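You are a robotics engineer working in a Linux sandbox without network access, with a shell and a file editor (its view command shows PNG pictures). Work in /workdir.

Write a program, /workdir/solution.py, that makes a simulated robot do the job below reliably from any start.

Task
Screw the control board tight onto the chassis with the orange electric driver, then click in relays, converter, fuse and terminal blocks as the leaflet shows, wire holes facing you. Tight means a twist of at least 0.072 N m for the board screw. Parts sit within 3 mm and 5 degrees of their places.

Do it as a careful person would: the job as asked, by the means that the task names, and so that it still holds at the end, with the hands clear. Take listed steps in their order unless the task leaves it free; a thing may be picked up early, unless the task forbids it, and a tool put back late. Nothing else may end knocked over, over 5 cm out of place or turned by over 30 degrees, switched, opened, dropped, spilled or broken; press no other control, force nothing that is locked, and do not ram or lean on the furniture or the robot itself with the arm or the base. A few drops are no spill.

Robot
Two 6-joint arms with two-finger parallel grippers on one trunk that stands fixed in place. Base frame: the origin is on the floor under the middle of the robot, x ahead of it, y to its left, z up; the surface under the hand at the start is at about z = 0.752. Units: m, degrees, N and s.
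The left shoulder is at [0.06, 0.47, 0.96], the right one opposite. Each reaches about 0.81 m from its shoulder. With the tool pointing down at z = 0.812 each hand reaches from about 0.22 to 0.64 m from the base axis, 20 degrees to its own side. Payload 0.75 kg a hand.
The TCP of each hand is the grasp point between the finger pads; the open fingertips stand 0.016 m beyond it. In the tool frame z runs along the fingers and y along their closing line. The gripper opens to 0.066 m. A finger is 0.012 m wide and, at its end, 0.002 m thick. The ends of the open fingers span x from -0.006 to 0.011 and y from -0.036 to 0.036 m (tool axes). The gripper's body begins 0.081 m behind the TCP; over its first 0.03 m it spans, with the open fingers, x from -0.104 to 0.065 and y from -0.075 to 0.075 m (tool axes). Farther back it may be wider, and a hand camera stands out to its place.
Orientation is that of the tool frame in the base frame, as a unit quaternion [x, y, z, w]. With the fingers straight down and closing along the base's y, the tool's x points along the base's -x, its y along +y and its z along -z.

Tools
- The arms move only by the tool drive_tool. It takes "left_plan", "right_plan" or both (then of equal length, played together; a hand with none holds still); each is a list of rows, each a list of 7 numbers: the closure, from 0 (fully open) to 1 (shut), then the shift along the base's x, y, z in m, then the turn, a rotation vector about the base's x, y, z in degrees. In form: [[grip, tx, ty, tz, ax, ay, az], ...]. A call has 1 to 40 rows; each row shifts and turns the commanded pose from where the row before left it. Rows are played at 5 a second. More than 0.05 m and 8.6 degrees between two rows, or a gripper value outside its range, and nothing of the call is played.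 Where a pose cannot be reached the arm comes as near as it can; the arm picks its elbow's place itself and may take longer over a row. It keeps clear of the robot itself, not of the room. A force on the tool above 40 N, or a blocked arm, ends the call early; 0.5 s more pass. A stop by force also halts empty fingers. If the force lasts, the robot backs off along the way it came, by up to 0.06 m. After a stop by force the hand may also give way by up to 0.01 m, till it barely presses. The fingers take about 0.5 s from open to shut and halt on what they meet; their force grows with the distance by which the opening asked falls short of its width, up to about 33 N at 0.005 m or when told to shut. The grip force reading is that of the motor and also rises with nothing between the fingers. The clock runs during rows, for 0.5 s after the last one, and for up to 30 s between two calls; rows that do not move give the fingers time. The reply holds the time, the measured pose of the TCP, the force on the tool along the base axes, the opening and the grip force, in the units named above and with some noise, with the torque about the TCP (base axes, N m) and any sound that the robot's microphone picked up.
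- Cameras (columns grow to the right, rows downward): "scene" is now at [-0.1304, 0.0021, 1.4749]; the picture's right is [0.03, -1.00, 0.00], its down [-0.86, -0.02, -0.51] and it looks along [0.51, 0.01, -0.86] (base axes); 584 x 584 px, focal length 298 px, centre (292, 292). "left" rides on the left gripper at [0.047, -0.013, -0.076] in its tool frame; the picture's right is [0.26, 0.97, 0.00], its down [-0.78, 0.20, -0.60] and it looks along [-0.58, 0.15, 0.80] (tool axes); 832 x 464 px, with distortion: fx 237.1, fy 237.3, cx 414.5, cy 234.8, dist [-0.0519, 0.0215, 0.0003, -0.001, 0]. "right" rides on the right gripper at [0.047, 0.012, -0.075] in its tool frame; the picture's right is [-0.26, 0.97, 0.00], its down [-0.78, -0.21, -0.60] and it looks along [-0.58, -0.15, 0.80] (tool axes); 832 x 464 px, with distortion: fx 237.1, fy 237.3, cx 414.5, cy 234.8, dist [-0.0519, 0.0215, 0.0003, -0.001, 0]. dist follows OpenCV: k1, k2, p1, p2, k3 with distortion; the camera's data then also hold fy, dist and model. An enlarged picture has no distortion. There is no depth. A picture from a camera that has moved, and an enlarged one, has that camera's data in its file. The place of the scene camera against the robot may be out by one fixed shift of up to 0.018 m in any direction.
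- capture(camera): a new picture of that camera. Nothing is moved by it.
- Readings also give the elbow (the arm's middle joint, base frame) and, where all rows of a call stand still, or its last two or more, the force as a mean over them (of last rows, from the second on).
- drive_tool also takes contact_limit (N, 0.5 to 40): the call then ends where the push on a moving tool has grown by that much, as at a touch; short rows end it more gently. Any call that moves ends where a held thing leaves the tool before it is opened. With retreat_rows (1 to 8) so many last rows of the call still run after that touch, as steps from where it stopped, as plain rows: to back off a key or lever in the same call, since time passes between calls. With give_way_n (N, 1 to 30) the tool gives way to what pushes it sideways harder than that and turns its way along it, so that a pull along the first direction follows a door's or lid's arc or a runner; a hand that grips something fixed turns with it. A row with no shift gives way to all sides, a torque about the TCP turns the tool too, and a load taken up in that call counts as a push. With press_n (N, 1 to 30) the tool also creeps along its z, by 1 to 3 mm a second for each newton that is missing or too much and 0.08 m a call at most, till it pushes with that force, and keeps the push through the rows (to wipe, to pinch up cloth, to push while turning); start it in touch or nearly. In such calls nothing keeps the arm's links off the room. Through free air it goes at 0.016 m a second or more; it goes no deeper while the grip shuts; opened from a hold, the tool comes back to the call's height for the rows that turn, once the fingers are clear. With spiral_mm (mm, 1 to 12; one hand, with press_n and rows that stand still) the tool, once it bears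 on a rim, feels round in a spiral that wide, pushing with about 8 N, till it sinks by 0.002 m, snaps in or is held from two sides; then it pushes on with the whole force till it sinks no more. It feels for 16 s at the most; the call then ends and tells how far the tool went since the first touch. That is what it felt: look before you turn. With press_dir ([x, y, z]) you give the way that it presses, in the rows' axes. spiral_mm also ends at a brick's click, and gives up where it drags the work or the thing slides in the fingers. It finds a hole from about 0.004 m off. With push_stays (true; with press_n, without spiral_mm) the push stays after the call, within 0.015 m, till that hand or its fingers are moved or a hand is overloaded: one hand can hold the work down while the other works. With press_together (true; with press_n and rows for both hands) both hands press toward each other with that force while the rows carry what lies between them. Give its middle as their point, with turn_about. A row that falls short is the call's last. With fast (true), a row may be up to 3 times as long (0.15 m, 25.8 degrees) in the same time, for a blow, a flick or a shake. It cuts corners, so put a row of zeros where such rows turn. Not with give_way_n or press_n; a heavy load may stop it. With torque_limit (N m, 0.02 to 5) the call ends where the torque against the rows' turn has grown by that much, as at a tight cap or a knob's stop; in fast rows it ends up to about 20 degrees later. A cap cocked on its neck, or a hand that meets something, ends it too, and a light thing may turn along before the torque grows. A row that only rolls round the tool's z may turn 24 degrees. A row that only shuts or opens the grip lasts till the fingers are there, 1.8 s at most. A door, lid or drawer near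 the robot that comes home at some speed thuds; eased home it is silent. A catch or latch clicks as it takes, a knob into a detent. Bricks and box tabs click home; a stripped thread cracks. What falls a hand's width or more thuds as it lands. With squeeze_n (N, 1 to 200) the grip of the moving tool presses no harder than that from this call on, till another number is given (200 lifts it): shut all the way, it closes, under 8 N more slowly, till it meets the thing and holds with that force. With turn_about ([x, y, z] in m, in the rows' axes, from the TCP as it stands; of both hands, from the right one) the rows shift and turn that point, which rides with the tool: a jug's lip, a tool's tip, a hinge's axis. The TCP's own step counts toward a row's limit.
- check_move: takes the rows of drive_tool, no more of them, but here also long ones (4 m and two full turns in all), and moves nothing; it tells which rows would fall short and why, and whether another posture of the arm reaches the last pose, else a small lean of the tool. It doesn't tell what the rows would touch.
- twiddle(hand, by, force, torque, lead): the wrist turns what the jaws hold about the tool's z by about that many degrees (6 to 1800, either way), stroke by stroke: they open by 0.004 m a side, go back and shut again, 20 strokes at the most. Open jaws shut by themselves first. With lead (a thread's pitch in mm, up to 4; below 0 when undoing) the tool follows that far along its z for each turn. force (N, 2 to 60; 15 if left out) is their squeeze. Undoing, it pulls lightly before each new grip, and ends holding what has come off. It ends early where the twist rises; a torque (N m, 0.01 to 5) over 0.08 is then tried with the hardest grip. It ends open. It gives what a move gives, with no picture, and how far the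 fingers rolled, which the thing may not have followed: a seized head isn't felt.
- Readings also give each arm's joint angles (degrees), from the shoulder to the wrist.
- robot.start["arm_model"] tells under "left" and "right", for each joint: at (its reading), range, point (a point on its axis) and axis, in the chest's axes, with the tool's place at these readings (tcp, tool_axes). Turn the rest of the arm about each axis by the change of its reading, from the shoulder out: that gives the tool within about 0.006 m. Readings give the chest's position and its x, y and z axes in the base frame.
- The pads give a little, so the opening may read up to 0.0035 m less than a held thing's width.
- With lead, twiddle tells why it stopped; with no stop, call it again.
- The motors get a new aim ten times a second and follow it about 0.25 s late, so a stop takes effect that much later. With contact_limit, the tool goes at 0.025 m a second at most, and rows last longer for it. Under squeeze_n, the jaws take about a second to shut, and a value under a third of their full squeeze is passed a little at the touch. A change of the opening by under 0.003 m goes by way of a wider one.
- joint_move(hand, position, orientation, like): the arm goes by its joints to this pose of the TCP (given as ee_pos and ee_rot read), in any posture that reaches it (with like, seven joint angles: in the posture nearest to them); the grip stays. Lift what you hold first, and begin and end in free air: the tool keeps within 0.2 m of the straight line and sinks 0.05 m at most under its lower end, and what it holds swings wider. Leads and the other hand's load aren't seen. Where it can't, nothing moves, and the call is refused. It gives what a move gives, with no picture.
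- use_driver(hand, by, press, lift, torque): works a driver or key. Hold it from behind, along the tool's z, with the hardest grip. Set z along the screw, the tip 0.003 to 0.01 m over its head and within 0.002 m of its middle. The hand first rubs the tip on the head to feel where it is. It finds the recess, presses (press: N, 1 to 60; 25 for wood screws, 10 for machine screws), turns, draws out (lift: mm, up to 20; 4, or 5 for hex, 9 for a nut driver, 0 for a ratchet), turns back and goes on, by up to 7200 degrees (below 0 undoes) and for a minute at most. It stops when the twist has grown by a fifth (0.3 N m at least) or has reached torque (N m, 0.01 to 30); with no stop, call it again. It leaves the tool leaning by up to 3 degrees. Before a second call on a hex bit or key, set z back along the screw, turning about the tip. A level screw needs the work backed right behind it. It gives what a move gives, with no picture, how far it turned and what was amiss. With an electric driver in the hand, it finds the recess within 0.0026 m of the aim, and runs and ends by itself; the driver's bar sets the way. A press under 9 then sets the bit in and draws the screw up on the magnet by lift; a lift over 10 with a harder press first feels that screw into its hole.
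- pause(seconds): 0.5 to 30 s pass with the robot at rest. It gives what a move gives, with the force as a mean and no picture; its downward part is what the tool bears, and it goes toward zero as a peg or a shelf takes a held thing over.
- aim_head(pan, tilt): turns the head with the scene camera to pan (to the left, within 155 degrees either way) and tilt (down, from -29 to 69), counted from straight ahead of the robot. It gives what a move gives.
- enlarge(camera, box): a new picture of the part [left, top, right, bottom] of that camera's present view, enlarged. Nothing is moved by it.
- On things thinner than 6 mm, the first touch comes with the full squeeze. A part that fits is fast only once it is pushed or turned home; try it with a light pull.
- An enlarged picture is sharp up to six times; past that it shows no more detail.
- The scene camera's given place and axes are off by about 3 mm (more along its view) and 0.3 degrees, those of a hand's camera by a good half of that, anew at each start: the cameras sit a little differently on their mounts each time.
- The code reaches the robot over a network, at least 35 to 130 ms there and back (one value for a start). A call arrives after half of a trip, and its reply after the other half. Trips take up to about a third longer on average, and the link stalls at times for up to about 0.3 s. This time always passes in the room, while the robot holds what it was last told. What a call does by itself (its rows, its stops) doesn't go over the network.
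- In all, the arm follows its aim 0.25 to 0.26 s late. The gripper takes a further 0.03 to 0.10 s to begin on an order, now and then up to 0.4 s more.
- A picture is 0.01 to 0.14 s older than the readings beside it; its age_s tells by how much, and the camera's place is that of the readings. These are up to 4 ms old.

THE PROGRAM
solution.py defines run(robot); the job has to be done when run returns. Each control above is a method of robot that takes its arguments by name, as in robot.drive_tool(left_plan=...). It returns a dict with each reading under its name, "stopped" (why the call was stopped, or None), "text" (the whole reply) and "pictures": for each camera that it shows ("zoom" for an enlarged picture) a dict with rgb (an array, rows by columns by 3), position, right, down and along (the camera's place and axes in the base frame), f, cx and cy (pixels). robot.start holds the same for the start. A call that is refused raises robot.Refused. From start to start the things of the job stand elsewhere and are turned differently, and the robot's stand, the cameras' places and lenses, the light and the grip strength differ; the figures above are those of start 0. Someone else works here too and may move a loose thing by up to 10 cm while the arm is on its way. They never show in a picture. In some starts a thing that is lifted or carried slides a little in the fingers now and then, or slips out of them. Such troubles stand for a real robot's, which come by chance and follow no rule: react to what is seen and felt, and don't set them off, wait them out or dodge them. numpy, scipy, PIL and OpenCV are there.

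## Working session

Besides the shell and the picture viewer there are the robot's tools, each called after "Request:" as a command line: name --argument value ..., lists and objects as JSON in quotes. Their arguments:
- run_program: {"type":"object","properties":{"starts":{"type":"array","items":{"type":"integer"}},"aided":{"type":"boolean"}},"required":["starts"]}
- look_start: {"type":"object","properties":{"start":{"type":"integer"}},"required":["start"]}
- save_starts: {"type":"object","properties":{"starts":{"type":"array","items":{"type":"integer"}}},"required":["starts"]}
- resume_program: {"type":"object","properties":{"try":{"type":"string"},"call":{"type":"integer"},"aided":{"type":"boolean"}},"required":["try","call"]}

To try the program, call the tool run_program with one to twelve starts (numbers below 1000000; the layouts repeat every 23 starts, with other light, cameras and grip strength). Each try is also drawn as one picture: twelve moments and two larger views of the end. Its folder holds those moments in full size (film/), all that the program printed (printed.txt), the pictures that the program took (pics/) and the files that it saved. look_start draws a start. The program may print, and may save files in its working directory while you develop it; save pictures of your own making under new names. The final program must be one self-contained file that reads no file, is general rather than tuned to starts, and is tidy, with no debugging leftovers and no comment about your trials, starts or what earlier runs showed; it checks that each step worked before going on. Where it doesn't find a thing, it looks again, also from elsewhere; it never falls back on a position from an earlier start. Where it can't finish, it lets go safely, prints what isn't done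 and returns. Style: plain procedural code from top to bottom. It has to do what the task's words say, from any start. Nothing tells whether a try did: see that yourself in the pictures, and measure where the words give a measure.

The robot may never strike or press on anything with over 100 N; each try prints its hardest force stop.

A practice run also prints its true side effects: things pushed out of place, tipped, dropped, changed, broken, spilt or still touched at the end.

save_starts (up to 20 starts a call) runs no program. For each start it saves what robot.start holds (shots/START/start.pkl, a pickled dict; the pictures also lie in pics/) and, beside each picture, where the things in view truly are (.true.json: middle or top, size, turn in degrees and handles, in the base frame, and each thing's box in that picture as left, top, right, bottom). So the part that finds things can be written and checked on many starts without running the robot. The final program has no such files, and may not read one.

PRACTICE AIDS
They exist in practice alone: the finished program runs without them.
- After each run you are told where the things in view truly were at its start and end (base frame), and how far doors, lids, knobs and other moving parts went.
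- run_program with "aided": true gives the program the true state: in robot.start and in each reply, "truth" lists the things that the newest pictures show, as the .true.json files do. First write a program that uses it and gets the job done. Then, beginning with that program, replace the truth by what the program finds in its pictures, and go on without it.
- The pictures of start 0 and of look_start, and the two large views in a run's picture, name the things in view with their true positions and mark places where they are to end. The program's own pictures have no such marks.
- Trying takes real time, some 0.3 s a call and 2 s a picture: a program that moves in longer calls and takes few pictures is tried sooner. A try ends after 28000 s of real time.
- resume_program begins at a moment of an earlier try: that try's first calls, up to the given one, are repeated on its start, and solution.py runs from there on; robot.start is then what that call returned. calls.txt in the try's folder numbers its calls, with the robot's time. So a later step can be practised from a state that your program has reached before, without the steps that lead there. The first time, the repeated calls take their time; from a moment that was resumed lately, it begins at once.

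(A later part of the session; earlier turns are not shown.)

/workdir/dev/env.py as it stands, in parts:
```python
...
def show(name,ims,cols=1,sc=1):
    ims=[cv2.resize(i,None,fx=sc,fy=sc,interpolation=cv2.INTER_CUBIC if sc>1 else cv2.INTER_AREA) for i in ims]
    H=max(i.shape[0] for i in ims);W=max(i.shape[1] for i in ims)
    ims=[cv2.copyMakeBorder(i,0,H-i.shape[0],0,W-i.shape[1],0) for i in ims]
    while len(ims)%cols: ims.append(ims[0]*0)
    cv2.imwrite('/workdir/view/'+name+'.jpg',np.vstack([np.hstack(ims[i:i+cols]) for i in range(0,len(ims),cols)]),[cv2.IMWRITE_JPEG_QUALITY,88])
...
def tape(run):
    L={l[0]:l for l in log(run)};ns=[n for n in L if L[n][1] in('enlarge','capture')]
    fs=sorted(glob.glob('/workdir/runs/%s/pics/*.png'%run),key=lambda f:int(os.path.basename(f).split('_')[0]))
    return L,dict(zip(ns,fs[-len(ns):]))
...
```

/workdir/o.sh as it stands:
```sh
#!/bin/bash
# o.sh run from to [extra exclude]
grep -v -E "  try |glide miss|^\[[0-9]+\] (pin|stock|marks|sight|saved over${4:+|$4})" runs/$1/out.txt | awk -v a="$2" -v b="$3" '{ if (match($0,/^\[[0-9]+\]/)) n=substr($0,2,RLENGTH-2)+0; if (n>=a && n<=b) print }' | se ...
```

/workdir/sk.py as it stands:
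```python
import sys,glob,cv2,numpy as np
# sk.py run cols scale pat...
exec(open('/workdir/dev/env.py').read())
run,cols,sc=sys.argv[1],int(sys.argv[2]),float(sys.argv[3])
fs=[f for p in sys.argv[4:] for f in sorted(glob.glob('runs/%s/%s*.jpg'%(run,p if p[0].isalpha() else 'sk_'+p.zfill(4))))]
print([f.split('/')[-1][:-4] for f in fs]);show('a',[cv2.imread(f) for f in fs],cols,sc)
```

Request:
run_program --starts '[140,141,142,143,144,145,146,147,148,149,150,162]' --aided true

```text
start 140: the program ran to its end; ended at 1038 s after 716 calls; force stops 0; side effects: none; picture: runs/036_start140/film.png
truly, at the start (base frame, m): control board middle [0.351, 0.364, 0.775], turned -96.0 degrees; board screw middle [0.389, -0.276, 0.747], turned 98.0 degrees; board screw middle [0.262, -0.013, 0.75], turned 18.0 degrees; board screw middle [0.574, -0.071, 0.75], turned -171.0 degrees; blue relay middle [0.57, 0.473, 0.761], turned 161.0 degrees; yellow relay middle [0.51, 0.415, 0.761], turned 158.0 degrees; yellow relay middle [0.566, 0.252, 0.757], turned 103.0 degrees; blue relay middle [0.597, -0.001, 0.757], turned -41.0 degrees; white converter middle [0.425, 0.638, 0.749], turned -74.0 degrees; red fuse carrier middle [0.605, 0.174, 0.753], turned 163.0 degrees; grey terminal block middle [0.302, -0.048, 0.751], turned 101.0 degrees; green terminal block middle [0.296, -0.378, 0.751], turned 133.0 degrees; orange terminal block middle [0.359, -0.106, 0.751], turned -35.0 degrees; control chassis middle [0.43, 0.1, 0.765], turned -90.0 degrees; electric cross screwdriver middle [0.574, -0.188, 0.899], turned -90.0 degrees; way bar (green end pushed in: it drives in; red: o middle [0.569, -0.188, 0.848], slid to 0.005 (shut -0.005,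 open 0.005)
truly, at the end (base frame, m): control board middle [0.43, 0.1, 0.785], turned -90.0 degrees; board screw middle [0.493, 0.0, 0.766], turned 163.0 degrees; blue relay middle [0.478, 0.156, 0.792], turned -90.0 degrees; yellow relay middle [0.478, 0.119, 0.792], turned -90.0 degrees; yellow relay middle [0.478, 0.081, 0.792], turned -90.0 degrees; blue relay middle [0.478, 0.044, 0.792], turned -91.0 degrees; white converter middle [0.428, 0.158, 0.784], turned -90.0 degrees; red fuse carrier middle [0.428, 0.045, 0.787], turned -91.0 degrees; grey terminal block middle [0.373, 0.094, 0.786], turned -90.0 degrees; green terminal block middle [0.373, 0.148, 0.786], turned -90.0 degrees; orange terminal block middle [0.373, 0.048, 0.786], turned -90.0 degrees; board rest middle [0.351, 0.364, 0.75], turned -96.0 degrees
truly, parts that move: way bar (green end pushed in: it drives in; red: o slides from -5 (shut) to 5 (open) mm: 5 at the start, 5 to 5 on the way, 5 at the end; electric cross screwdriver shaft turns from 0 (shut) to 360 (open) degrees: -0 at the start, -14202.5 to -0 on the way, -14202.5 at the end
done 23 of 23

start 141: the program ran to its end; ended at 977 s after 717 calls; force stops 0; side effects: none; picture: runs/036_start141/film.png
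truly, at the start (base frame, m): control board middle [0.393, 0.323, 0.775], turned -92.0 degrees; board screw middle [0.29, 0.099, 0.75], turned -83.0 degrees; board screw middle [0.395, -0.485, 0.75], turned -31.0 degrees; board screw middle [0.304, -0.357, 0.75], turned -3.0 degrees; board screw middle [0.391, -0.434, 0.75], turned -54.0 degrees; blue relay middle [0.604, 0.318, 0.761], turned 101.0 degrees; yellow relay middle [0.626, 0.091, 0.757], turned -141.0 degrees; yellow relay middle [0.457, 0.462, 0.757], turned 89.0 degrees; blue relay middle [0.549, 0.365, 0.761], turned 28.0 degrees; white converter middle [0.698, 0.192, 0.749], turned 34.0 degrees; red fuse carrier middle [0.592, 0.515, 0.753], turned -117.0 degrees; grey terminal block middle [0.328, -0.049, 0.751], turned 106.0 degrees; green terminal block middle [0.548, -0.383, 0.751], turned -69.0 degrees; orange terminal block middle [0.508, -0.179, 0.751], turned -85.0 degrees; electric cross screwdriver middle [0.624, -0.287, 0.899], turned -90.0 degrees; control chassis middle [0.48, 0.0, 0.765], turned -90.0 degrees
truly, at the end (base frame, m): control board middle [0.479, 0.0, 0.785], turned -90.0 degrees; board screw middle [0.542, 0.1, 0.766], turned -167.0 degrees; board screw middle [0.417, -0.1, 0.766], turned -129.0 degrees; board screw middle [0.543, -0.1, 0.766], turned -53.0 degrees; blue relay middle [0.527, -0.056, 0.792], turned -90.0 degrees; yellow relay middle [0.527, -0.019, 0.792], turned -90.0 degrees; yellow relay middle [0.527, 0.019, 0.792], turned -89.0 degrees; blue relay middle [0.527, 0.056, 0.792], turned -91.0 degrees; white converter middle [0.477, 0.058, 0.784], turned -90.0 degrees; red fuse carrier middle [0.477, -0.055, 0.787], turned -91.0 degrees; grey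 terminal block middle [0.422, -0.006, 0.786], turned -90.0 degrees; green terminal block middle [0.422, 0.048, 0.786], turned -90.0 degrees; orange terminal block middle [0.422, -0.052, 0.786], turned -90.0 degrees
truly, parts that move: way bar (green end pushed in: it drives in; red: o slides from -5 (shut) to 5 (open) mm: 5 at the start, 5 to 5 on the way, 5 at the end; electric cross screwdriver shaft turns from 0 (shut) to 360 (open) degrees: -0 at the start, -14797.6 to -0 on the way, -14797.6 at the end
done 23 of 23

start 142: the program ran to its end; ended at 1126 s after 863 calls; force stops 0; side effects: none; picture: runs/036_start142/film.png
truly, at the start (base frame, m): control board middle [0.348, 0.289, 0.775], turned -86.0 degrees; board screw middle [0.575, -0.228, 0.75], turned -52.0 degrees; board screw middle [0.418, -0.474, 0.754], turned 157.0 degrees; board screw middle [0.369, -0.25, 0.75], turned 88.0 degrees; board screw middle [0.565, -0.146, 0.75], turned -111.0 degrees; blue relay middle [0.633, -0.008, 0.757], turned -93.0 degrees; yellow relay middle [0.278, 0.001, 0.757], turned 96.0 degrees; yellow relay middle [0.563, 0.228, 0.761], turned 74.0 degrees; blue relay middle [0.287, 0.124, 0.757], turned -35.0 degrees; white converter middle [0.646, 0.23, 0.749], turned -21.0 degrees; red fuse carrier middle [0.514, 0.288, 0.757], turned 160.0 degrees; grey terminal block middle [0.389, -0.519, 0.751], turned -77.0 degrees; green terminal block middle [0.294, -0.188, 0.751], turned -7.0 degrees; orange terminal block middle [0.476, -0.52, 0.751], turned -64.0 degrees; control chassis middle [0.43, -0.05, 0.765], turned -90.0 degrees; electric cross screwdriver middle [0.574, -0.338, 0.899], turned -90.0 degrees
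truly, at the end (base frame, m): control board middle [0.43, -0.05, 0.785], turned -90.0 degrees; board screw middle [0.367, -0.15, 0.766], turned 96.0 degrees; blue relay middle [0.478, -0.106, 0.792], turned -90.0 degrees; yellow relay middle [0.478, -0.031, 0.792], turned -90.0 degrees; yellow relay middle [0.478, -0.069, 0.792], turned -90.0 degrees; blue relay middle [0.478, 0.006, 0.792], turned -90.0 degrees; white converter middle [0.428, 0.008, 0.784], turned -90.0 degrees; red fuse carrier middle [0.428, -0.105, 0.787], turned -90.0 degrees; grey terminal block middle [0.373, -0.056, 0.786], turned -89.0 degrees; green terminal block middle [0.373, -0.002, 0.786], turned -90.0 degrees; orange terminal block middle [0.373, -0.102, 0.786], turned -90.0 degrees; cross screwdriver middle [0.575, -0.424, 0.841], turned -90.0 degrees; terminal tray middle [0.415, -0.37, 0.744], turned -90.0 degrees
truly, parts that move: way bar (green end pushed in: it drives in; red: o slides from -5 (shut) to 5 (open) mm: 5 at the start, 5 to 5 on the way, 5 at the end; electric cross screwdriver shaft turns from 0 (shut) to 360 (open) degrees: -0 at the start, -16279.5 to -0 on the way, -16279.5 at the end
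done 23 of 23
While trying to set a screw at (63, 100): the screw doesn't go in

start 143: the program ran to its end; ended at 1071 s after 761 calls; force stops 0; side effects: none; picture: runs/036_start143/film.png
truly, at the start (base frame, m): control board middle [0.36, 0.332, 0.775], turned -87.0 degrees; board screw middle [0.366, -0.457, 0.75], turned 124.0 degrees; board screw middle [0.396, -0.454, 0.75], turned -92.0 degrees; blue relay middle [0.572, 0.202, 0.761], turned 165.0 degrees; yellow relay middle [0.46, 0.496, 0.757], turned 134.0 degrees; yellow relay middle [0.582, 0.496, 0.757], turned 13.0 degrees; blue relay middle [0.723, 0.404, 0.757], turned 91.0 degrees; white converter middle [0.568, 0.346, 0.753], turned -18.0 degrees; red fuse carrier middle [0.648, 0.059, 0.753], turned 172.0 degrees; grey terminal block middle [0.356, -0.171, 0.751], turned -51.0 degrees; green terminal block middle [0.344, -0.082, 0.751], turned -25.0 degrees; control chassis middle [0.48, 0.0, 0.765], turned -90.0 degrees; relay tray middle [0.573, 0.313, 0.744], turned -93.0 degrees; terminal tray middle [0.474, -0.295, 0.744], turned -88.0 degrees; electric cross screwdriver middle [0.624, -0.288, 0.899], turned -90.0 degrees
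truly, at the end (base frame, m): control board middle [0.48, 0.0, 0.785], turned -90.0 degrees; board screw middle [0.417, -0.1, 0.766], turned -162.0 degrees; blue relay middle [0.528, 0.056, 0.792], turned -90.0 degrees; yellow relay middle [0.528, 0.019, 0.792], turned -91.0 degrees; yellow relay middle [0.528, -0.019, 0.792], turned -90.0 degrees; blue relay middle [0.528, -0.056, 0.792], turned -90.0 degrees; white converter middle [0.478, 0.058, 0.784], turned -90.0 degrees; red fuse carrier middle [0.478, -0.055, 0.787], turned -90.0 degrees; grey terminal block middle [0.423, -0.006, 0.786], turned -90.0 degrees; green terminal block middle [0.423, 0.048, 0.786], turned -90.0 degrees; orange terminal block middle [0.423, -0.052, 0.786], turned -90.0 degrees
truly, parts that move: way bar (green end pushed in: it drives in; red: o slides from -5 (shut) to 5 (open) mm: 5 at the start, 5 to 5 on the way, 5 at the end; electric cross screwdriver shaft turns from 0 (shut) to 360 (open) degrees: -0 at the start, -16096.4 to -0 on the way, -16096.3 at the end
done 23 of 23

start 144: the program ran to its end; ended at 919 s after 706 calls; force stops 0; side effects: none; picture: runs/036_start144/film.png
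truly, at the start (base frame, m): control board middle [0.465, 0.232, 0.775], turned -97.0 degrees; board screw middle [0.364, -0.508, 0.75], turned 18.0 degrees; board screw middle [0.405, -0.221, 0.75], turned 98.0 degrees; board screw middle [0.36, -0.195, 0.75], turned -163.0 degrees; board screw middle [0.394, -0.13, 0.75], turned 165.0 degrees; blue relay middle [0.658, 0.322, 0.761], turned -52.0 degrees; yellow relay middle [0.382, -0.035, 0.757], turned 12.0 degrees; yellow relay middle [0.653, 0.243, 0.761], turned -70.0 degrees; blue relay middle [0.609, 0.379, 0.761], turned 96.0 degrees; white converter middle [0.509, 0.414, 0.749], turned 179.0 degrees; red fuse carrier middle [0.673, 0.171, 0.757], turned -134.0 degrees; grey terminal block middle [0.546, -0.56, 0.751], turned 161.0 degrees; green terminal block middle [0.434, -0.425, 0.751], turned 116.0 degrees; orange terminal block middle [0.451, -0.245, 0.751], turned -78.0 degrees; control chassis middle [0.53, -0.05, 0.765], turned -90.0 degrees; electric cross screwdriver middle [0.674, -0.337, 0.899], turned -90.0 degrees
truly, at the end (base frame, m): control board middle [0.53, -0.049, 0.785], turned -90.0 degrees; board screw middle [0.467, 0.05, 0.766], turned 100.0 degrees; board screw middle [0.593, -0.149, 0.766], turned -45.0 degrees; board screw middle [0.593, 0.051, 0.766], turned 63.0 degrees; blue relay middle [0.578, 0.007, 0.792], turned -90.0 degrees; yellow relay middle [0.578, -0.03, 0.792], turned -90.0 degrees; yellow relay middle [0.368, -0.141, 0.757], turned -30.0 degrees; blue relay middle [0.609, 0.379, 0.761], turned 96.0 degrees; white converter middle [0.509, 0.414, 0.749], turned 179.0 degrees; red fuse carrier middle [0.673, 0.171, 0.757], turned -134.0 degrees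; grey terminal block middle [0.546, -0.56, 0.751], turned 161.0 degrees; green terminal block middle [0.434, -0.425, 0.751], turned 116.0 degrees; orange terminal block middle [0.451, -0.245, 0.751], turned -78.0 degrees
truly, parts that move: way bar (green end pushed in: it drives in; red: o slides from -5 (shut) to 5 (open) mm: 5 at the start, 5 to 5 on the way, 5 at the end; electric cross screwdriver shaft turns from 0 (shut) to 360 (open) degrees: -0 at the start, -0 to -0 on the way, -0 at the end
done 15 of 23
While trying to click in the yellow relay at (48.3, 19): the yellow relay isn't where the hand left it
While trying to click in the yellow relay at (48.3, 19): the yellow relay isn't where it was seen
While trying to click in the yellow relay at (48.3, 19): something is in the way of the right hand
While trying to click in the yellow relay at (48.3, 19): something is in the way of the right hand
While trying to click in the yellow relay at (48.3, 19): something is in the way of the right hand
While trying to click in the yellow relay at (48.3, 19): something is in the way of the right hand

start 145: the program ran to its end; ended at 1045 s after 728 calls; force stops 0; side effects: none; picture: runs/036_start145/film.png
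truly, at the start (base frame, m): control board middle [0.37, 0.365, 0.775], turned -91.0 degrees; board screw middle [0.292, -0.338, 0.75], turned -167.0 degrees; board screw middle [0.418, -0.234, 0.754], turned -43.0 degrees; board screw middle [0.312, -0.064, 0.75], turned -177.0 degrees; board screw middle [0.293, -0.375, 0.75], turned 112.0 degrees; blue relay middle [0.578, 0.097, 0.757], turned -113.0 degrees; yellow relay middle [0.299, 0.214, 0.757], turned -103.0 degrees; yellow relay middle [0.505, 0.281, 0.761], turned 41.0 degrees; blue relay middle [0.471, 0.571, 0.757], turned 168.0 degrees; white converter middle [0.637, 0.368, 0.749], turned 5.0 degrees; red fuse carrier middle [0.56, 0.393, 0.757], turned -129.0 degrees; grey terminal block middle [0.395, -0.407, 0.751], turned -89.0 degrees; green terminal block middle [0.513, -0.133, 0.751], turned -19.0 degrees; orange terminal block middle [0.416, -0.152, 0.755], turned 76.0 degrees; control chassis middle [0.43, 0.05, 0.765], turned -90.0 degrees; relay tray middle [0.531, 0.367, 0.744], turned -90.0 degrees
truly, at the end (base frame, m): control board middle [0.429, 0.05, 0.785], turned -90.0 degrees; board screw middle [0.367, -0.05, 0.766], turned 13.0 degrees; blue relay middle [0.477, 0.106, 0.792], turned -91.0 degrees; yellow relay middle [0.477, 0.031, 0.793], turned -90.0 degrees; yellow relay middle [0.477, 0.069, 0.792], turned -90.0 degrees; blue relay middle [0.477, -0.006, 0.792], turned -90.0 degrees; white converter middle [0.427, 0.108, 0.784], turned -90.0 degrees; red fuse carrier middle [0.428, -0.005, 0.787], turned -90.0 degrees; grey terminal block middle [0.372, 0.044, 0.786], turned -90.0 degrees; green terminal block middle [0.372, 0.098, 0.786], turned -90.0 degrees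; orange terminal block middle [0.372, -0.002, 0.786], turned -90.0 degrees; board rest middle [0.37, 0.365, 0.75], turned -91.0 degrees
truly, parts that move: way bar (green end pushed in: it drives in; red: o slides from -5 (shut) to 5 (open) mm: 5 at the start, 5 to 5 on the way, 5 at the end; electric cross screwdriver shaft turns from 0 (shut) to 360 (open) degrees: -0 at the start, -15650.5 to -0 on the way, -15650.5 at the end
done 23 of 23

start 146: the program ran to its end; ended at 945 s after 685 calls; force stops 0; side effects: none; picture: runs/036_start146/film.png
truly, at the start (base frame, m): control board middle [0.365, 0.26, 0.775], turned -90.0 degrees; board screw middle [0.352, 0.12, 0.75], turned 135.0 degrees; board screw middle [0.263, -0.061, 0.75], turned 75.0 degrees; board screw middle [0.272, -0.03, 0.75], turned -134.0 degrees; blue relay middle [0.565, -0.104, 0.757], turned -49.0 degrees; yellow relay middle [0.652, 0.225, 0.757], turned 92.0 degrees; yellow relay middle [0.563, 0.195, 0.761], turned 151.0 degrees; blue relay middle [0.587, -0.029, 0.757], turned 87.0 degrees; white converter middle [0.469, 0.432, 0.749], turned -18.0 degrees; red fuse carrier middle [0.42, 0.12, 0.753], turned 139.0 degrees; grey terminal block middle [0.507, -0.394, 0.751], turned -46.0 degrees; green terminal block middle [0.462, -0.318, 0.751], turned 179.0 degrees; orange terminal block middle [0.433, -0.56, 0.751], turned 27.0 degrees; relay tray middle [0.535, 0.27, 0.744], turned -90.0 degrees; control chassis middle [0.43, -0.05, 0.765], turned -90.0 degrees; electric cross screwdriver middle [0.574, -0.338, 0.899], turned -90.0 degrees
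truly, at the end (base frame, m): control board middle [0.429, -0.05, 0.785], turned -90.0 degrees; board screw middle [0.367, -0.15, 0.766], turned -15.0 degrees; blue relay middle [0.477, 0.006, 0.792], turned -89.0 degrees; yellow relay middle [0.477, -0.069, 0.792], turned -90.0 degrees; yellow relay middle [0.477, -0.031, 0.792], turned -90.0 degrees; blue relay middle [0.477, -0.106, 0.792], turned -90.0 degrees; white converter middle [0.427, 0.008, 0.784], turned -90.0 degrees; red fuse carrier middle [0.427, -0.105, 0.787], turned -90.0 degrees; grey terminal block middle [0.372, -0.056, 0.786], turned -90.0 degrees; green terminal block middle [0.372, -0.002, 0.786], turned -90.0 degrees; orange terminal block middle [0.372, -0.102, 0.786], turned -90.0 degrees; cross screwdriver middle [0.575, -0.424, 0.841], turned -90.0 degrees; terminal tray middle [0.408, -0.382, 0.744], turned -83.0 degrees
truly, parts that move: way bar (green end pushed in: it drives in; red: o slides from -5 (shut) to 5 (open) mm: 5 at the start, 5 to 5 on the way, 5 at the end; electric cross screwdriver shaft turns from 0 (shut) to 360 (open) degrees: -0 at the start, -11607.9 to -0 on the way, -11607.9 at the end
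done 23 of 23

start 147: the program ran to its end; ended at 948 s after 682 calls; force stops 0; side effects: none; picture: runs/036_start147/film.png
truly, at the start (base frame, m): control board middle [0.415, 0.41, 0.775], turned -90.0 degrees; board screw middle [0.347, 0.252, 0.75], turned 98.0 degrees; board screw middle [0.391, -0.235, 0.75], turned -157.0 degrees; board screw middle [0.362, -0.013, 0.75], turned -87.0 degrees; blue relay middle [0.625, 0.188, 0.757], turned -25.0 degrees; yellow relay middle [0.298, 0.35, 0.757], turned -61.0 degrees; yellow relay middle [0.427, 0.27, 0.757], turned 101.0 degrees; blue relay middle [0.577, 0.507, 0.761], turned 149.0 degrees; white converter middle [0.654, 0.387, 0.753], turned 139.0 degrees; red fuse carrier middle [0.473, 0.554, 0.753], turned -61.0 degrees; grey terminal block middle [0.339, -0.255, 0.751], turned -162.0 degrees; green terminal block middle [0.363, -0.315, 0.751], turned -142.0 degrees; orange terminal block middle [0.39, -0.404, 0.751], turned 27.0 degrees; control chassis middle [0.48, 0.1, 0.765], turned -90.0 degrees; terminal tray middle [0.465, -0.22, 0.744], turned -90.0 degrees; relay tray middle [0.619, 0.439, 0.744], turned -91.0 degrees
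truly, at the end (base frame, m): control board middle [0.48, 0.1, 0.785], turned -90.0 degrees; blue relay middle [0.527, 0.156, 0.792], turned -89.0 degrees; yellow relay middle [0.528, 0.081, 0.792], turned -90.0 degrees; yellow relay middle [0.527, 0.119, 0.792], turned -90.0 degrees; blue relay middle [0.528, 0.044, 0.792], turned -90.0 degrees; white converter middle [0.477, 0.158, 0.784], turned -90.0 degrees; red fuse carrier middle [0.478, 0.045, 0.787], turned -90.0 degrees; grey terminal block middle [0.423, 0.094, 0.786], turned -90.0 degrees; green terminal block middle [0.422, 0.148, 0.786], turned -91.0 degrees; orange terminal block middle [0.423, 0.048, 0.786], turned -90.0 degrees; board rest middle [0.415, 0.41, 0.75], turned -90.0 degrees
truly, parts that move: way bar (green end pushed in: it drives in; red: o slides from -5 (shut) to 5 (open) mm: 5 at the start, 5 to 5 on the way, 5 at the end; electric cross screwdriver shaft turns from 0 (shut) to 360 (open) degrees: -0 at the start, -15558.5 to -0 on the way, -15558.5 at the end
done 23 of 23

start 148: the program ran to its end; ended at 989 s after 760 calls; force stops 0; side effects: none; picture: runs/036_start148/film.png
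truly, at the start (base frame, m): control board middle [0.403, 0.302, 0.775], turned -94.0 degrees; board screw middle [0.536, -0.45, 0.75], turned -122.0 degrees; board screw middle [0.417, -0.168, 0.75], turned -152.0 degrees; board screw middle [0.338, -0.112, 0.75], turned -47.0 degrees; blue relay middle [0.497, 0.522, 0.757], turned -152.0 degrees; yellow relay middle [0.633, 0.262, 0.761], turned -1.0 degrees; yellow relay middle [0.553, 0.304, 0.761], turned -13.0 degrees; blue relay middle [0.616, 0.382, 0.761], turned -122.0 degrees; white converter middle [0.728, 0.339, 0.749], turned -47.0 degrees; red fuse carrier middle [0.441, 0.484, 0.753], turned -135.0 degrees; grey terminal block middle [0.391, -0.299, 0.751], turned -156.0 degrees; green terminal block middle [0.579, -0.175, 0.751], turned 159.0 degrees; orange terminal block middle [0.548, -0.262, 0.751], turned -28.0 degrees; control chassis middle [0.48, 0.0, 0.765], turned -90.0 degrees; electric cross screwdriver middle [0.624, -0.288, 0.899], turned -90.0 degrees; relay tray middle [0.585, 0.32, 0.744], turned -90.0 degrees
truly, at the end (base frame, m): control board middle [0.48, 0.0, 0.785], turned -90.0 degrees; board screw middle [0.543, -0.1, 0.766], turned 51.0 degrees; board screw middle [0.417, -0.1, 0.766], turned 117.0 degrees; board screw middle [0.543, 0.1, 0.766], turned -121.0 degrees; blue relay middle [0.528, -0.056, 0.792], turned -90.0 degrees; yellow relay middle [0.528, 0.019, 0.792], turned -90.0 degrees; yellow relay middle [0.528, -0.019, 0.792], turned -90.0 degrees; blue relay middle [0.528, 0.056, 0.792], turned -90.0 degrees; white converter middle [0.478, 0.058, 0.784], turned -90.0 degrees; red fuse carrier middle [0.478, -0.055, 0.787], turned -90.0 degrees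; grey terminal block middle [0.423, -0.006, 0.786], turned -89.0 degrees; green terminal block middle [0.423, 0.048, 0.786], turned -90.0 degrees; orange terminal block middle [0.423, -0.052, 0.786], turned -90.0 degrees
truly, parts that move: way bar (green end pushed in: it drives in; red: o slides from -5 (shut) to 5 (open) mm: 5 at the start, 5 to 5 on the way, 5 at the end; electric cross screwdriver shaft turns from 0 (shut) to 360 (open) degrees: -0 at the start, -13422.1 to -0 on the way, -13422.1 at the end
done 23 of 23
While trying to click in the blue relay at (48.3, -56.3): the blue relay isn't where it was seen

start 149: the program ran to its end; ended at 1018 s after 715 calls; force stops 0; side effects: none; picture: runs/036_start149/film.png
truly, at the start (base frame, m): control board middle [0.384, 0.392, 0.775], turned -93.0 degrees; board screw middle [0.624, 0.02, 0.75], turned -70.0 degrees; board screw middle [0.43, -0.08, 0.75], turned 51.0 degrees; board screw middle [0.339, -0.335, 0.75], turned -23.0 degrees; blue relay middle [0.733, 0.499, 0.757], turned 124.0 degrees; yellow relay middle [0.565, 0.426, 0.761], turned 53.0 degrees; yellow relay middle [0.559, 0.509, 0.761], turned 5.0 degrees; blue relay middle [0.566, 0.56, 0.761], turned 159.0 degrees; white converter middle [0.632, 0.105, 0.749], turned -67.0 degrees; red fuse carrier middle [0.672, 0.436, 0.753], turned -132.0 degrees; grey terminal block middle [0.341, 0.027, 0.751], turned -31.0 degrees; green terminal block middle [0.542, -0.235, 0.751], turned -127.0 degrees; orange terminal block middle [0.615, -0.108, 0.751], turned -174.0 degrees; terminal tray middle [0.465, -0.22, 0.744], turned -90.0 degrees; control chassis middle [0.48, 0.1, 0.765], turned -90.0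 degrees; electric cross screwdriver middle [0.624, -0.188, 0.899], turned -90.0 degrees
truly, at the end (base frame, m): control board middle [0.48, 0.1, 0.785], turned -90.0 degrees; board screw middle [0.417, 0.2, 0.766], turned -117.0 degrees; blue relay middle [0.528, 0.044, 0.792], turned -90.0 degrees; yellow relay middle [0.528, 0.082, 0.792], turned -89.0 degrees; yellow relay middle [0.528, 0.119, 0.792], turned -90.0 degrees; blue relay middle [0.528, 0.157, 0.792], turned -90.0 degrees; white converter middle [0.478, 0.158, 0.784], turned -90.0 degrees; red fuse carrier middle [0.478, 0.046, 0.787], turned -91.0 degrees; grey terminal block middle [0.423, 0.094, 0.786], turned -90.0 degrees; green terminal block middle [0.423, 0.148, 0.786], turned -90.0 degrees; orange terminal block middle [0.423, 0.048, 0.786], turned -91.0 degrees; board rest middle [0.384, 0.392, 0.75], turned -93.0 degrees
truly, parts that move: way bar (green end pushed in: it drives in; red: o slides from -5 (shut) to 5 (open) mm: 5 at the start, 5 to 5 on the way, 5 at the end; electric cross screwdriver shaft turns from 0 (shut) to 360 (open) degrees: -0 at the start, -14403.8 to -0 on the way, -14403.8 at the end
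done 23 of 23

start 150: the program ran to its end; ended at 909 s after 703 calls; force stops 0; side effects: none; picture: runs/036_start150/film.png
truly, at the start (base frame, m): control board middle [0.324, 0.156, 0.775], turned -90.0 degrees; board screw middle [0.449, -0.457, 0.754], turned -175.0 degrees; board screw middle [0.303, -0.331, 0.75], turned -49.0 degrees; board screw middle [0.351, -0.407, 0.75], turned 173.0 degrees; blue relay middle [0.66, 0.176, 0.757], turned 56.0 degrees; yellow relay middle [0.592, -0.132, 0.757], turned -14.0 degrees; yellow relay middle [0.585, -0.017, 0.757], turned -170.0 degrees; blue relay middle [0.68, 0.254, 0.757], turned 161.0 degrees; white converter middle [0.388, 0.305, 0.749], turned 127.0 degrees; red fuse carrier middle [0.571, -0.087, 0.753], turned -159.0 degrees; grey terminal block middle [0.292, -0.547, 0.751], turned -149.0 degrees; green terminal block middle [0.563, -0.233, 0.751], turned 109.0 degrees; orange terminal block middle [0.38, -0.327, 0.751], turned 24.0 degrees; electric cross screwdriver middle [0.574, -0.438, 0.899], turned -90.0 degrees; control chassis middle [0.43, -0.15, 0.765], turned -90.0 degrees; relay tray middle [0.535, 0.17, 0.744], turned -90.0 degrees
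truly, at the end (base frame, m): control board middle [0.429, -0.15, 0.785], turned -90.0 degrees; board screw middle [0.493, -0.05, 0.766], turned 68.0 degrees; board screw middle [0.366, -0.25, 0.766], turned 61.0 degrees; blue relay middle [0.477, -0.094, 0.792], turned -90.0 degrees; yellow relay middle [0.477, -0.132, 0.792], turned -91.0 degrees; yellow relay middle [0.477, -0.17, 0.792], turned -90.0 degrees; blue relay middle [0.477, -0.206, 0.792], turned -90.0 degrees; white converter middle [0.427, -0.092, 0.784], turned -90.0 degrees; red fuse carrier middle [0.427, -0.205, 0.788], turned -91.0 degrees; grey terminal block middle [0.372, -0.156, 0.786], turned -89.0 degrees; green terminal block middle [0.372, -0.102, 0.786], turned -90.0 degrees; orange terminal block middle [0.372, -0.202, 0.786], turned -90.0 degrees; cross screwdriver middle [0.575, -0.524, 0.841], turned -90.0 degrees; electric cross screwdriver middle [0.577, -0.44, 0.899], turned -91.0 degrees; terminal tray middle [0.446, -0.44, 0.744], turned -78.0 degrees; way bar (green end pushed in: it drives in; red: o middle [0.571, -0.439, 0.849], slid to 0.005 (shut -0.005, open 0.005)
truly, parts that move: way bar (green end pushed in: it drives in; red: o slides from -5 (shut) to 5 (open) mm: 5 at the start, 5 to 5 on the way, 5 at the end; electric cross screwdriver shaft turns from 0 (shut) to 360 (open) degrees: -0 at the start, -13744 to 0.1 on the way, -13744 at the end
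done 23 of 23

start 162: the program ran to its end; ended at 1088 s after 760 calls; force stops 0; side effects: none; picture: runs/036_start162/film.png
truly, at the start (base frame, m): control board middle [0.448, 0.295, 0.775], turned -102.0 degrees; board screw middle [0.377, -0.092, 0.75], turned 133.0 degrees; board screw middle [0.458, -0.408, 0.75], turned 139.0 degrees; board screw middle [0.368, 0.062, 0.75], turned 137.0 degrees; board screw middle [0.44, -0.443, 0.75], turned 134.0 degrees; blue relay middle [0.688, 0.117, 0.757], turned 98.0 degrees; yellow relay middle [0.398, 0.012, 0.757], turned -17.0 degrees; yellow relay middle [0.75, 0.306, 0.757], turned -28.0 degrees; blue relay middle [0.614, 0.486, 0.757], turned 141.0 degrees; white converter middle [0.626, 0.346, 0.753], turned 25.0 degrees; red fuse carrier middle [0.535, 0.497, 0.753], turned 112.0 degrees; grey terminal block middle [0.45, -0.238, 0.751], turned -22.0 degrees; green terminal block middle [0.507, -0.213, 0.755], turned -118.0 degrees; orange terminal block middle [0.366, -0.14, 0.751], turned 171.0 degrees; control chassis middle [0.53, 0.0, 0.765], turned -90.0 degrees; terminal tray middle [0.516, -0.271, 0.744], turned -90.0 degrees
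truly, at the end (base frame, m): control board middle [0.53, 0.0, 0.785], turned -90.0 degrees; board screw middle [0.593, 0.1, 0.766], turned 70.0 degrees; board screw middle [0.593, -0.1, 0.766], turned 22.0 degrees; board screw middle [0.467, 0.1, 0.766], turned 49.0 degrees; board screw middle [0.467, -0.1, 0.766], turned 64.0 degrees; blue relay middle [0.577, -0.056, 0.792], turned -90.0 degrees; yellow relay middle [0.578, 0.019, 0.792], turned -90.0 degrees; yellow relay middle [0.578, -0.019, 0.792], turned -89.0 degrees; blue relay middle [0.578, 0.056, 0.792], turned -91.0 degrees; white converter middle [0.528, 0.058, 0.784], turned -90.0 degrees; red fuse carrier middle [0.528, -0.055, 0.787], turned -90.0 degrees; grey terminal block middle [0.473, -0.005, 0.786], turned -90.0 degrees; green terminal block middle [0.473, 0.049, 0.786], turned -91.0 degrees; orange terminal block middle [0.473, -0.051, 0.786], turned -91.0 degrees
truly, parts that move: way bar (green end pushed in: it drives in; red: o slides from -5 (shut) to 5 (open) mm: 5 at the start, 5 to 5 on the way, 5 at the end
done 23 of 23
```

```bash
cd /workdir && grep -n "STEP 1[45]" runs/036_start144/out.txt; a=$(grep "STEP 15" runs/036_start144/out.txt | sed 's/\[\([0-9]*\)\].*/\1/'); ./o.sh 036_start144 $a 720 "print|found" | head -120
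```

```text
691:[461] STEP 14 click in the blue relay at (48.3, 56.3)
722:[487] STEP 15 click in the yellow relay at (48.3, 19)
[487] seated blue relay 109 1 [-0.36 -0.14 0.37 0.22 -1.41 0.07]
[487] saved step15 t=622 cpu=73
[487] STEP 15 click in the yellow relay at (48.3, 19)
[487] plan yellow relay [0.37 -0.04 0.76] right cost 2.27 pitch 37.4 width 0.021 skew 0 stop None
[492] close yellow relay 34 34 1.44 [0.36 -0.7 -0.66 -0. 0.27 0.07]
[494] near 105 0.875 0.95 [0.06 -0.34 0.64 0.17 -0.12 0.15]
[496] settle miss [1.85 0.96 -0.82 0.17 -0.46 -0.12] [3.1 1.5 -2.6]
[497] settle miss [-0.14 -1.68 -1.59 -0.31 0.32 -0.07] [1.9 2.7 -2.3]
[498] settle miss [1.16 -0.93 -0.39 -0.05 -0.26 0.14] [1.3 0.1 -2.3]
[499] opening 19.9 21 [-0.21 -0.86 0.69 0.16 -0.08 0.37]
[506] load 36 1 [1.68 -0.15 1.14 0.98 -0.62 0.52] tip [1.48 -0.6 0.98]
[508] settle miss [-0.13 0.53 0.29 0.13 -0.39 0.01] [-3.3 -3.1 0.9]
[509] push 6 [3.3 3.87 2.47 1.17 -0.83 0.02] [-4.6 -5.1 7.5]
[509] stir 0 0 [3.31 3.87 -0.27]
[512] load 35 1 [0.15 0.28 0.2 0.05 -0.33 0.15] tip [0.03 0.23 0.12]
[514] settle miss [-0.55 1.18 -2.29 0.42 -0.04 0.23] [-3.5 -4.6 0. ]
[515] settle miss [-0.24 0. -0.93 0.01 0.04 -0.06] [-1.5 -1.7 0.1]
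 # 516 drive_tool {'heard': 'snap'}
[516] push 6 [0.07 0.31 -4.64 0.28 -0.15 -0. ] [-1.8 -3.1 6.4]
[516] stir 0 0 [0.07 0.31 -7.19]
[517] push 11 [0.39 0.19 0.03 0.02 -0.42 -0.17] [-1.4 0.4 15.7]
[518] push 2 [0.44 0.71 0.26 -0. -0.22 -0.09] [-3.1 -3.8 4.8]
[522] seated yellow relay 0 0 [0. 0. 0. 0. 0. 0.]
While trying to click in the yellow relay at (48.3, 19): the yellow relay isn't where the hand left it
[522] saved trouble t=679 cpu=76
[532] plan yellow relay [0.65 0.24 0.76] left cost 2.41 pitch 30 width 0.021 skew 0 stop (array([0.35, 0.14, 0.74]), np.float64(0.0))
[536] close yellow relay 39 44 1.25 [-1.64 0.05 -0.17 -0.17 -0.17 0.02]
[536] other 1.21 [-1.69 0.12 -0.01 0.13 -0.11 0.01]
[536] other 1.19 [-1.69 0.12 -0.01 0.13 -0.11 0.04]
[538] near 71 0.807 1 [-0.28 0.09 0.34 -0.48 -0.28 -0.13]
[540] opening 19.9 21 [0.19 0.87 -1.28 -0.1 -0.14 0.05]
[546] load 62 0.984 [0.1 0.45 -0.19 -1.14 -0.58 -0.43] tip [-0.09 0.91 -0.31]
[547] push 0.8 [-1.91 -1.13 2.05 -0.59 0.39 0.05] [-2.3 2.9 6.3]
[549] plan yellow relay [0.35 0.14 0.76] right cost 1.86 pitch 44.4 width 0.021 skew 0 stop None
[554] close yellow relay 0 70 0.12 [-0. 0. 0. 0. 0. 0.]
[554] other 0 0
While trying to click in the yellow relay at (48.3, 19): the yellow relay isn't where it was seen
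[554] saved trouble t=733 cpu=85
[564] plan yellow relay [0.37 0.09 0.76] right cost 1.95 pitch 45.1 width 0.021 skew 0 stop None
[568] close yellow relay 64 70 1.5 [0.33 1.12 0.02 0.08 0.04 -0.43]
[570] near 103 0.741 0.681 [0.01 0. -0.03 0.49 0.18 0.17]
[572] settle miss [-1.5 1.02 -0.18 0.16 -0.24 0.43] [2.3 3.4 -2.5]
[573] settle miss [-0.81 -0.61 -0.55 -0.09 0.27 0.19] [2.3 0.9 -1.2]
[574] opening 20 21 [-1.48 -0.3 0.67 0.3 -0.4 -0.1 ]
[580] load 37 0.771 [0.9 -0.25 -1.26 0.8 -0.55 -0.03] tip [0.74 -0.5 -1.12]
While trying to click in the yellow relay at (48.3, 19): something is in the way of the right hand
[581] saved trouble t=768 cpu=90
[583] load 33 0.688 [0.1 -0.24 0.06 0.46 1.06 -0.28] tip [0.4 -0.45 -0.23]
[588] load 72 0.9 [-0.84 0.39 -0.29 -0.14 1. -0.43] tip [-0.57 0.31 -0.57]
[589] push 0.8 [0.98 0.62 1.06 0.31 -0.05 -0.13] [-2.1 -1.2 12.2]
[601] plan yellow relay [0.36 -0.22 0.76] right cost 1.8 pitch 45.2 width 0.021 skew 0 stop None
[605] close yellow relay 50 50 1.69 [-0.2 1.36 -0.48 -0.3 0.2 0.72]
[607] near 95 0.95 0.96 [-0.15 -0.06 0.05 0.26 -1.02 0.27]
[609] settle miss [-1.54 -0.16 -1.83 -0.43 0.29 0.82] [-0.6 -0.9 -2.5]
[610] settle miss [-0.4 0.54 0.09 -0.05 -0.05 0.2 ] [-0.1 -0.4 -2.2]
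[611] opening 19.9 21 [1.89 -0.45 0.26 -0.37 0.53 -0.22]
[617] load 35 0.795 [0.16 -0.35 -0.16 0.89 0.34 -0.04] tip [0.26 -0.61 -0.27]
While trying to click in the yellow relay at (48.3, 19): something is in the way of the right hand
[618] saved trouble t=810 cpu=95
[621] load 40 1 [-0.89 -0.17 -0.08 -0.28 3.1 0.03] tip [-0.04 -0.08 -1.11]
[626] load 78 1 [0.36 0.15 -0.89 0.8 -0.32 -0.77] tip [0.27 -0.3 -0.8 ]
[627] push 0.8 [1.63 0.47 1.42 0.84 0.4 -0.95] [-7.2 -7.1 16.7]
[639] plan yellow relay [0.36 -0.14 0.76] right cost 1.91 pitch 45.5 width 0.021 skew 0 stop None
[643] close yellow relay 63 70 1.72 [-0.17 1.28 -0.55 -0.7 -0.37 -0.34]
[645] near 71 0.71 0.66 [1.01 1.08 -0.7 -0.37 -1.03 0.09]
[647] settle miss [0.59 0.35 0.22 -0.11 -0.36 0.16] [1.4 1.3 -2. ]
[648] opening 20.2 21 [1.09 -0.24 -0.09 -0.05 0.18 0.2 ]
[654] load 33 0.717 [-0.12 -0.49 -1.3 0.34 0.67 -0.13] tip [0.06 -0.62 -1.5 ]
While trying to click in the yellow relay at (48.3, 19): something is in the way of the right hand
[655] saved trouble t=855 cpu=101
[658] load 39 1 [-0.18 -0.13 -0.57 -0.03 1.91 -0.17] tip [0.29 -0.18 -1.16]
[663] load 48 0.716 [-0.23 0.2 -1.11 0.51 -0.03 0.44] tip [-0.23 0.22 -1.11]
[664] push 0.8 [1.65 -1.35 1.5 0.64 -0.18 -0.84] [-6.3 -5.5 17. ]
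[676] plan yellow relay [0.36 -0.21 0.76] right cost 1.79 pitch 45.5 width 0.021 skew 0 stop None
[680] close yellow relay 55 55 1.71 [-1.36 1.1 -0.61 -0.53 -0.39 0.93]
[682] near 120 0.857 0.871 [-0.62 -0.45 0.33 -0.12 -0.34 -0.14]
[684] settle miss [1.78 -0.98 -0.48 0.05 -0.08 -0.51] [-0.5 -0.8 -1.8]
[685] settle miss [-3.21 -2.29 -1.82 -0.37 0.56 -0.01] [1.6 0.3 -3.5]
[686] settle miss [-2.11 -2.29 -1.43 -0.08 0.45 -0.39] [-0.1 -0.8 2.1]
[687] opening 20 21 [-2.2 1.31 0.87 -0.33 -0.3 -0.26]
[693] load 30 0.789 [-0.07 -0.2 0.75 1.15 0.54 -0.18] tip [0.1 -0.59 0.62]
While trying to click in the yellow relay at (48.3, 19): something is in the way of the right hand
[694] saved trouble t=899 cpu=106
[697] load 38 1 [-0.97 -0.18 0.03 -0.35 2.12 0.12] tip [-0.32 -0.04 -0.5 ]
[702] load 78 0.975 [0.54 0.75 -0.55 0.68 -1.16 -1.19] tip [0.17 0.26 -0.29]
[703] push 0.8 [-1.32 0.66 1.28 0.34 0.57 -0.69] [-7.3 -6.5 18.5]
[706] saved end t=919 cpu=108
```

```bash
cd /workdir && python3 sk.py 036_start144 3 1.5 522 && python3 - <<'EOF'
exec(open('/workdir/dev/env.py').read())
L,P=tape('036_start144')
print({n:L[n][1:3] for n in range(519,523) if L[n][1]=='enlarge'})
show('b',[cv2.imread(P[n]) for n in (510,511,512,521,522) if n in P],3,.7)
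EOF
sed -n 1,66p src/e_look.py; sed -n 112,300p src/e_look.py
```

```text
['sk_0522_203']
{521: ('enlarge', {'camera': 'scene', 'box': [252.08, 219.69, 349.42, 317.03]}), 522: ('enlarge', {'camera': 'right', 'box': [312.82, 122.96, 532.01, 245.19]})}


# ------------------------------------------------------------------ taking pictures

def given_frame(shot):
    axes = np.c_[shot["right"], shot["down"], shot["along"]]
    return pose(shot["position"], Rotation.from_matrix(axes).as_matrix())


def as_picture(shot, frame, gains=1.0):
    free = np.zeros(shot["rgb"].shape[:2], np.uint8)
    free[4:-4, 4:-4] = 255
    return {"rgb": (shot["rgb"] * gains).astype(np.float32), "free": free, "frame": frame, "f": shot["f"],
            "centre": np.array([shot["cx"], shot["cy"]]) - 0.5}


def colour_distance(tones, colour):
    return norm((tones - tone(COLOURS[colour][0])) * np.float32([COLOURS[colour][1], 1, 1]))


def mat_gains(rgb):
    """The factors that give the bench's mat its proper colour, or None where too little of it shows."""
    pixels = rgb[::4, ::4].reshape(-1, 3).astype(np.float32)
    gains = np.ones(3)
    for limit in (0.3, 0.15):
        mat = colour_distance(tone(pixels * gains), "mat") < limit
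        if mat.mean() < 0.04:
            return None
        gains = COLOURS["mat"][0] / np.median(pixels[mat], 0)
    return gains


def zoom_box(view, points, focal):
    """The part of a camera's view that holds the points and is enlarged to this focal length at most."""
    whole = np.array(view["free"].shape[::-1])
    pixels = np.clip(project(view, points), 0, whole)
    size = whole * np.clip((np.ptp(pixels, axis=0) / whole).max(), max(view["f"] / focal, 1 / 6), 1)
    corner = np.clip((pixels.min(0) + pixels.max(0) - size) / 2, 0, whole - size)
    return np.r_[corner, corner + size].round(2).tolist()


def around(points, reach):
    """Points that lie this far from the given ones, to all six sides."""
    return (np.reshape(points, (-1, 1, 3)) + np.vstack([np.eye(3), -np.eye(3)]) * reach).reshape(-1, 3)


def corners(box):
    return carry(box[0], np.array([(a, b, c) for a in (-1, 1) for b in (-1, 1) for c in (-1, 1)]) * box[1])


def paint(mask, picture, points, value):
    """Fill the outline that the points have in the picture, if they lie before the camera."""
    if carry(inverse(picture["frame"]), points)[:, 2].min() > 2 * MM:
        pixels = np.clip(project(picture, points), -2e4, 2e4).round().astype(np.int32)
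        cv2.fillConvexPoly(mask, cv2.convexHull(pixels), value)
    return mask


def mask_arm(picture, arm):
    hand = hand_frame(arm)
    for finger in finger_outline(arm["opening"], mm(0, 80)):
        paint(picture["free"], picture, carry(hand, around(finger, 1.5 * MM)), 0)
    for box in placed(gripper_solids(arm), hand) + link_solids(arm, arm["q"]):
        paint(picture["free"], picture, corners(box), 0)


def finger_solids(opening):
    solids = []
    for near, far in ((0, 10), (10, 24), (24, 45), (45, 70)):
        for finger in finger_outline(opening, mm(near, far)).reshape(2, -1, 3):
            low, high = finger.min(0) - Z * 0.027 * (far == 70), finger.max(0)
            solids.append((pose((low + high) / 2), (high - low) / 2))
    return solids


def link_solids(arm, q):
    points = chain(arm, q)[2]
    solids = []
    for start, end in ((points[1], points[2]), (points[2], points[3])):
        along, across = unit(end - start), turn(Z, q[0])[:, 1]
        solids.append((pose((start + end) / 2, np.c_[np.cross(across, along), across, along]), mm(40, 45, 175)))
    return solids


def arm_solids(arm, q=None):
    q = arm["q"] if q is None else q
    return placed(gripper_solids(arm) + finger_solids(arm["opening"]), hand_frame(arm, q)) + link_solids(arm, q)


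def other_arm(job, arm):
    return job["arms"][arm is job["arms"][0]]


def hand_doubt(arm):
    """Standard deviations of the hand's true frame."""
    slope = error_slope(arm)
    return np.sqrt(np.diag(slope @ arm["doubt"] @ slope.T) + spread(0.7, 0.2) ** 2)


def landmarks(job, loose=False, but=()):
    """The edges of the chassis and of what sits on it, as one model; if asked, also of the loose board and parts."""
    marks = [thing for thing in standing(job, but) if thing["kind"] == "chassis"
             or thing["kind"] in ("board", *PARTS) and (loose or thing["seat"])]
    return {"edges": np.vstack([moved_edges(thing["model"]["edges"], thing["frame"]) for thing in marks]),
            "solids": blockers_for(job)}


def blockers_for(job, but=()):
    """All that may hide something from a camera."""
    solids = solids_of(standing(job, but))
    for arm in job["arms"]:
        solids += [] if any(arm["load"] is thing for thing in but) else load_solids(arm)
    return solids


def sight(job, arm):
    """Learn where the hand truly is from the known things in its camera; tells whether that worked."""
    picture = hand_picture(job, arm)
    hand, doubt, world = hand_frame(arm), hand_doubt(arm), landmarks(job)

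    def refined(start):
        return fit([picture], world, start["frame"], spread(10, 3), (4, 3), (), hand[:3, 3])

    found = refined(fit([picture], world, np.eye(4), 2 * doubt, (12, 8, 6, 5), (), hand[:3, 3]))
    if found["share"] < 0.65 or doubt[3:].max() > np.radians(0.5):
        doubt = np.maximum(doubt, spread(4, 0.8))
        other = refined(search([picture], landmarks(job, True), np.eye(4), doubt, (), hand[:3, 3], 5))
        note("sight again", found["hits"], other["hits"])  # DEV
        found = other if other["hits"] > found["hits"] else found
    good = found["hits"] > 40 and found["share"] > 0.5
    good = good and learn_error(arm, inverse(found["frame"]) @ hand, found["covariance"])
    note("sight", arm["name"], found["hits"], found["share"], good, twist_between(hand, inverse(found["frame"]) @ hand) / spread(1, 1), twist_between(hand, hand_frame(arm))[:3] * 1000)  # DEV
    sketch(job, picture, world, found["frame"])  # DEV
    return good


def pinned(job, pictures, point):
    """The pictures with their frames corrected by the known things that they show round a point, without those in
    which that fails. The chassis has some play in its fixture, so over the seated board only that counts."""
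    board, good = things_of(job, "board")[0], []
    over_board = board["seat"] and norm(point[:2] - board["frame"][:2, 3]) < 0.15
    world = landmarks(job, but=things_of(job, "chassis") if over_board else ())
    for picture in pictures:
        found = fit([picture], world, np.eye(4), spread(0.7, 0.15), (8, 5, 3, 3), (), point)
        if found["share"] < 0.6:
            other = search([picture], world, np.eye(4), spread(2, 0.4), (), point)
            found = other if other["hits"] > 1.2 * found["hits"] else found
        note("pin", found["hits"], found["share"], twist_between(np.eye(4), found["frame"], point) / spread(1, 1))  # DEV
        if found["hits"] > 25 and found["share"] > 0.45:
            good.append(dict(picture, frame=inverse(found["frame"]) @ picture["frame"]))
        elif found["shown"] < 120:
            good.append(picture)
    return good or pictures


def learn_mount(arm, pictures):
    """Find where the camera truly sits on the hand from the fingers in its pictures."""
    views = [dict(picture, frame=arm["given mount"], free=picture["whole"]) for picture in pictures]
    found = fit(views, finger_model(arm["opening"]), np.eye(4), spread(1.5, 0.12), (14, 10, 8, 6, 4, 3))
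    note("mount", arm["name"], found["hits"], found["share"], twist_between(np.eye(4), found["frame"]) / spread(1, 1))  # DEV
    if found["share"] > 0.4:
        arm["mount"] = inverse(found["frame"]) @ arm["given mount"]
    return found["share"] > 0.4
```

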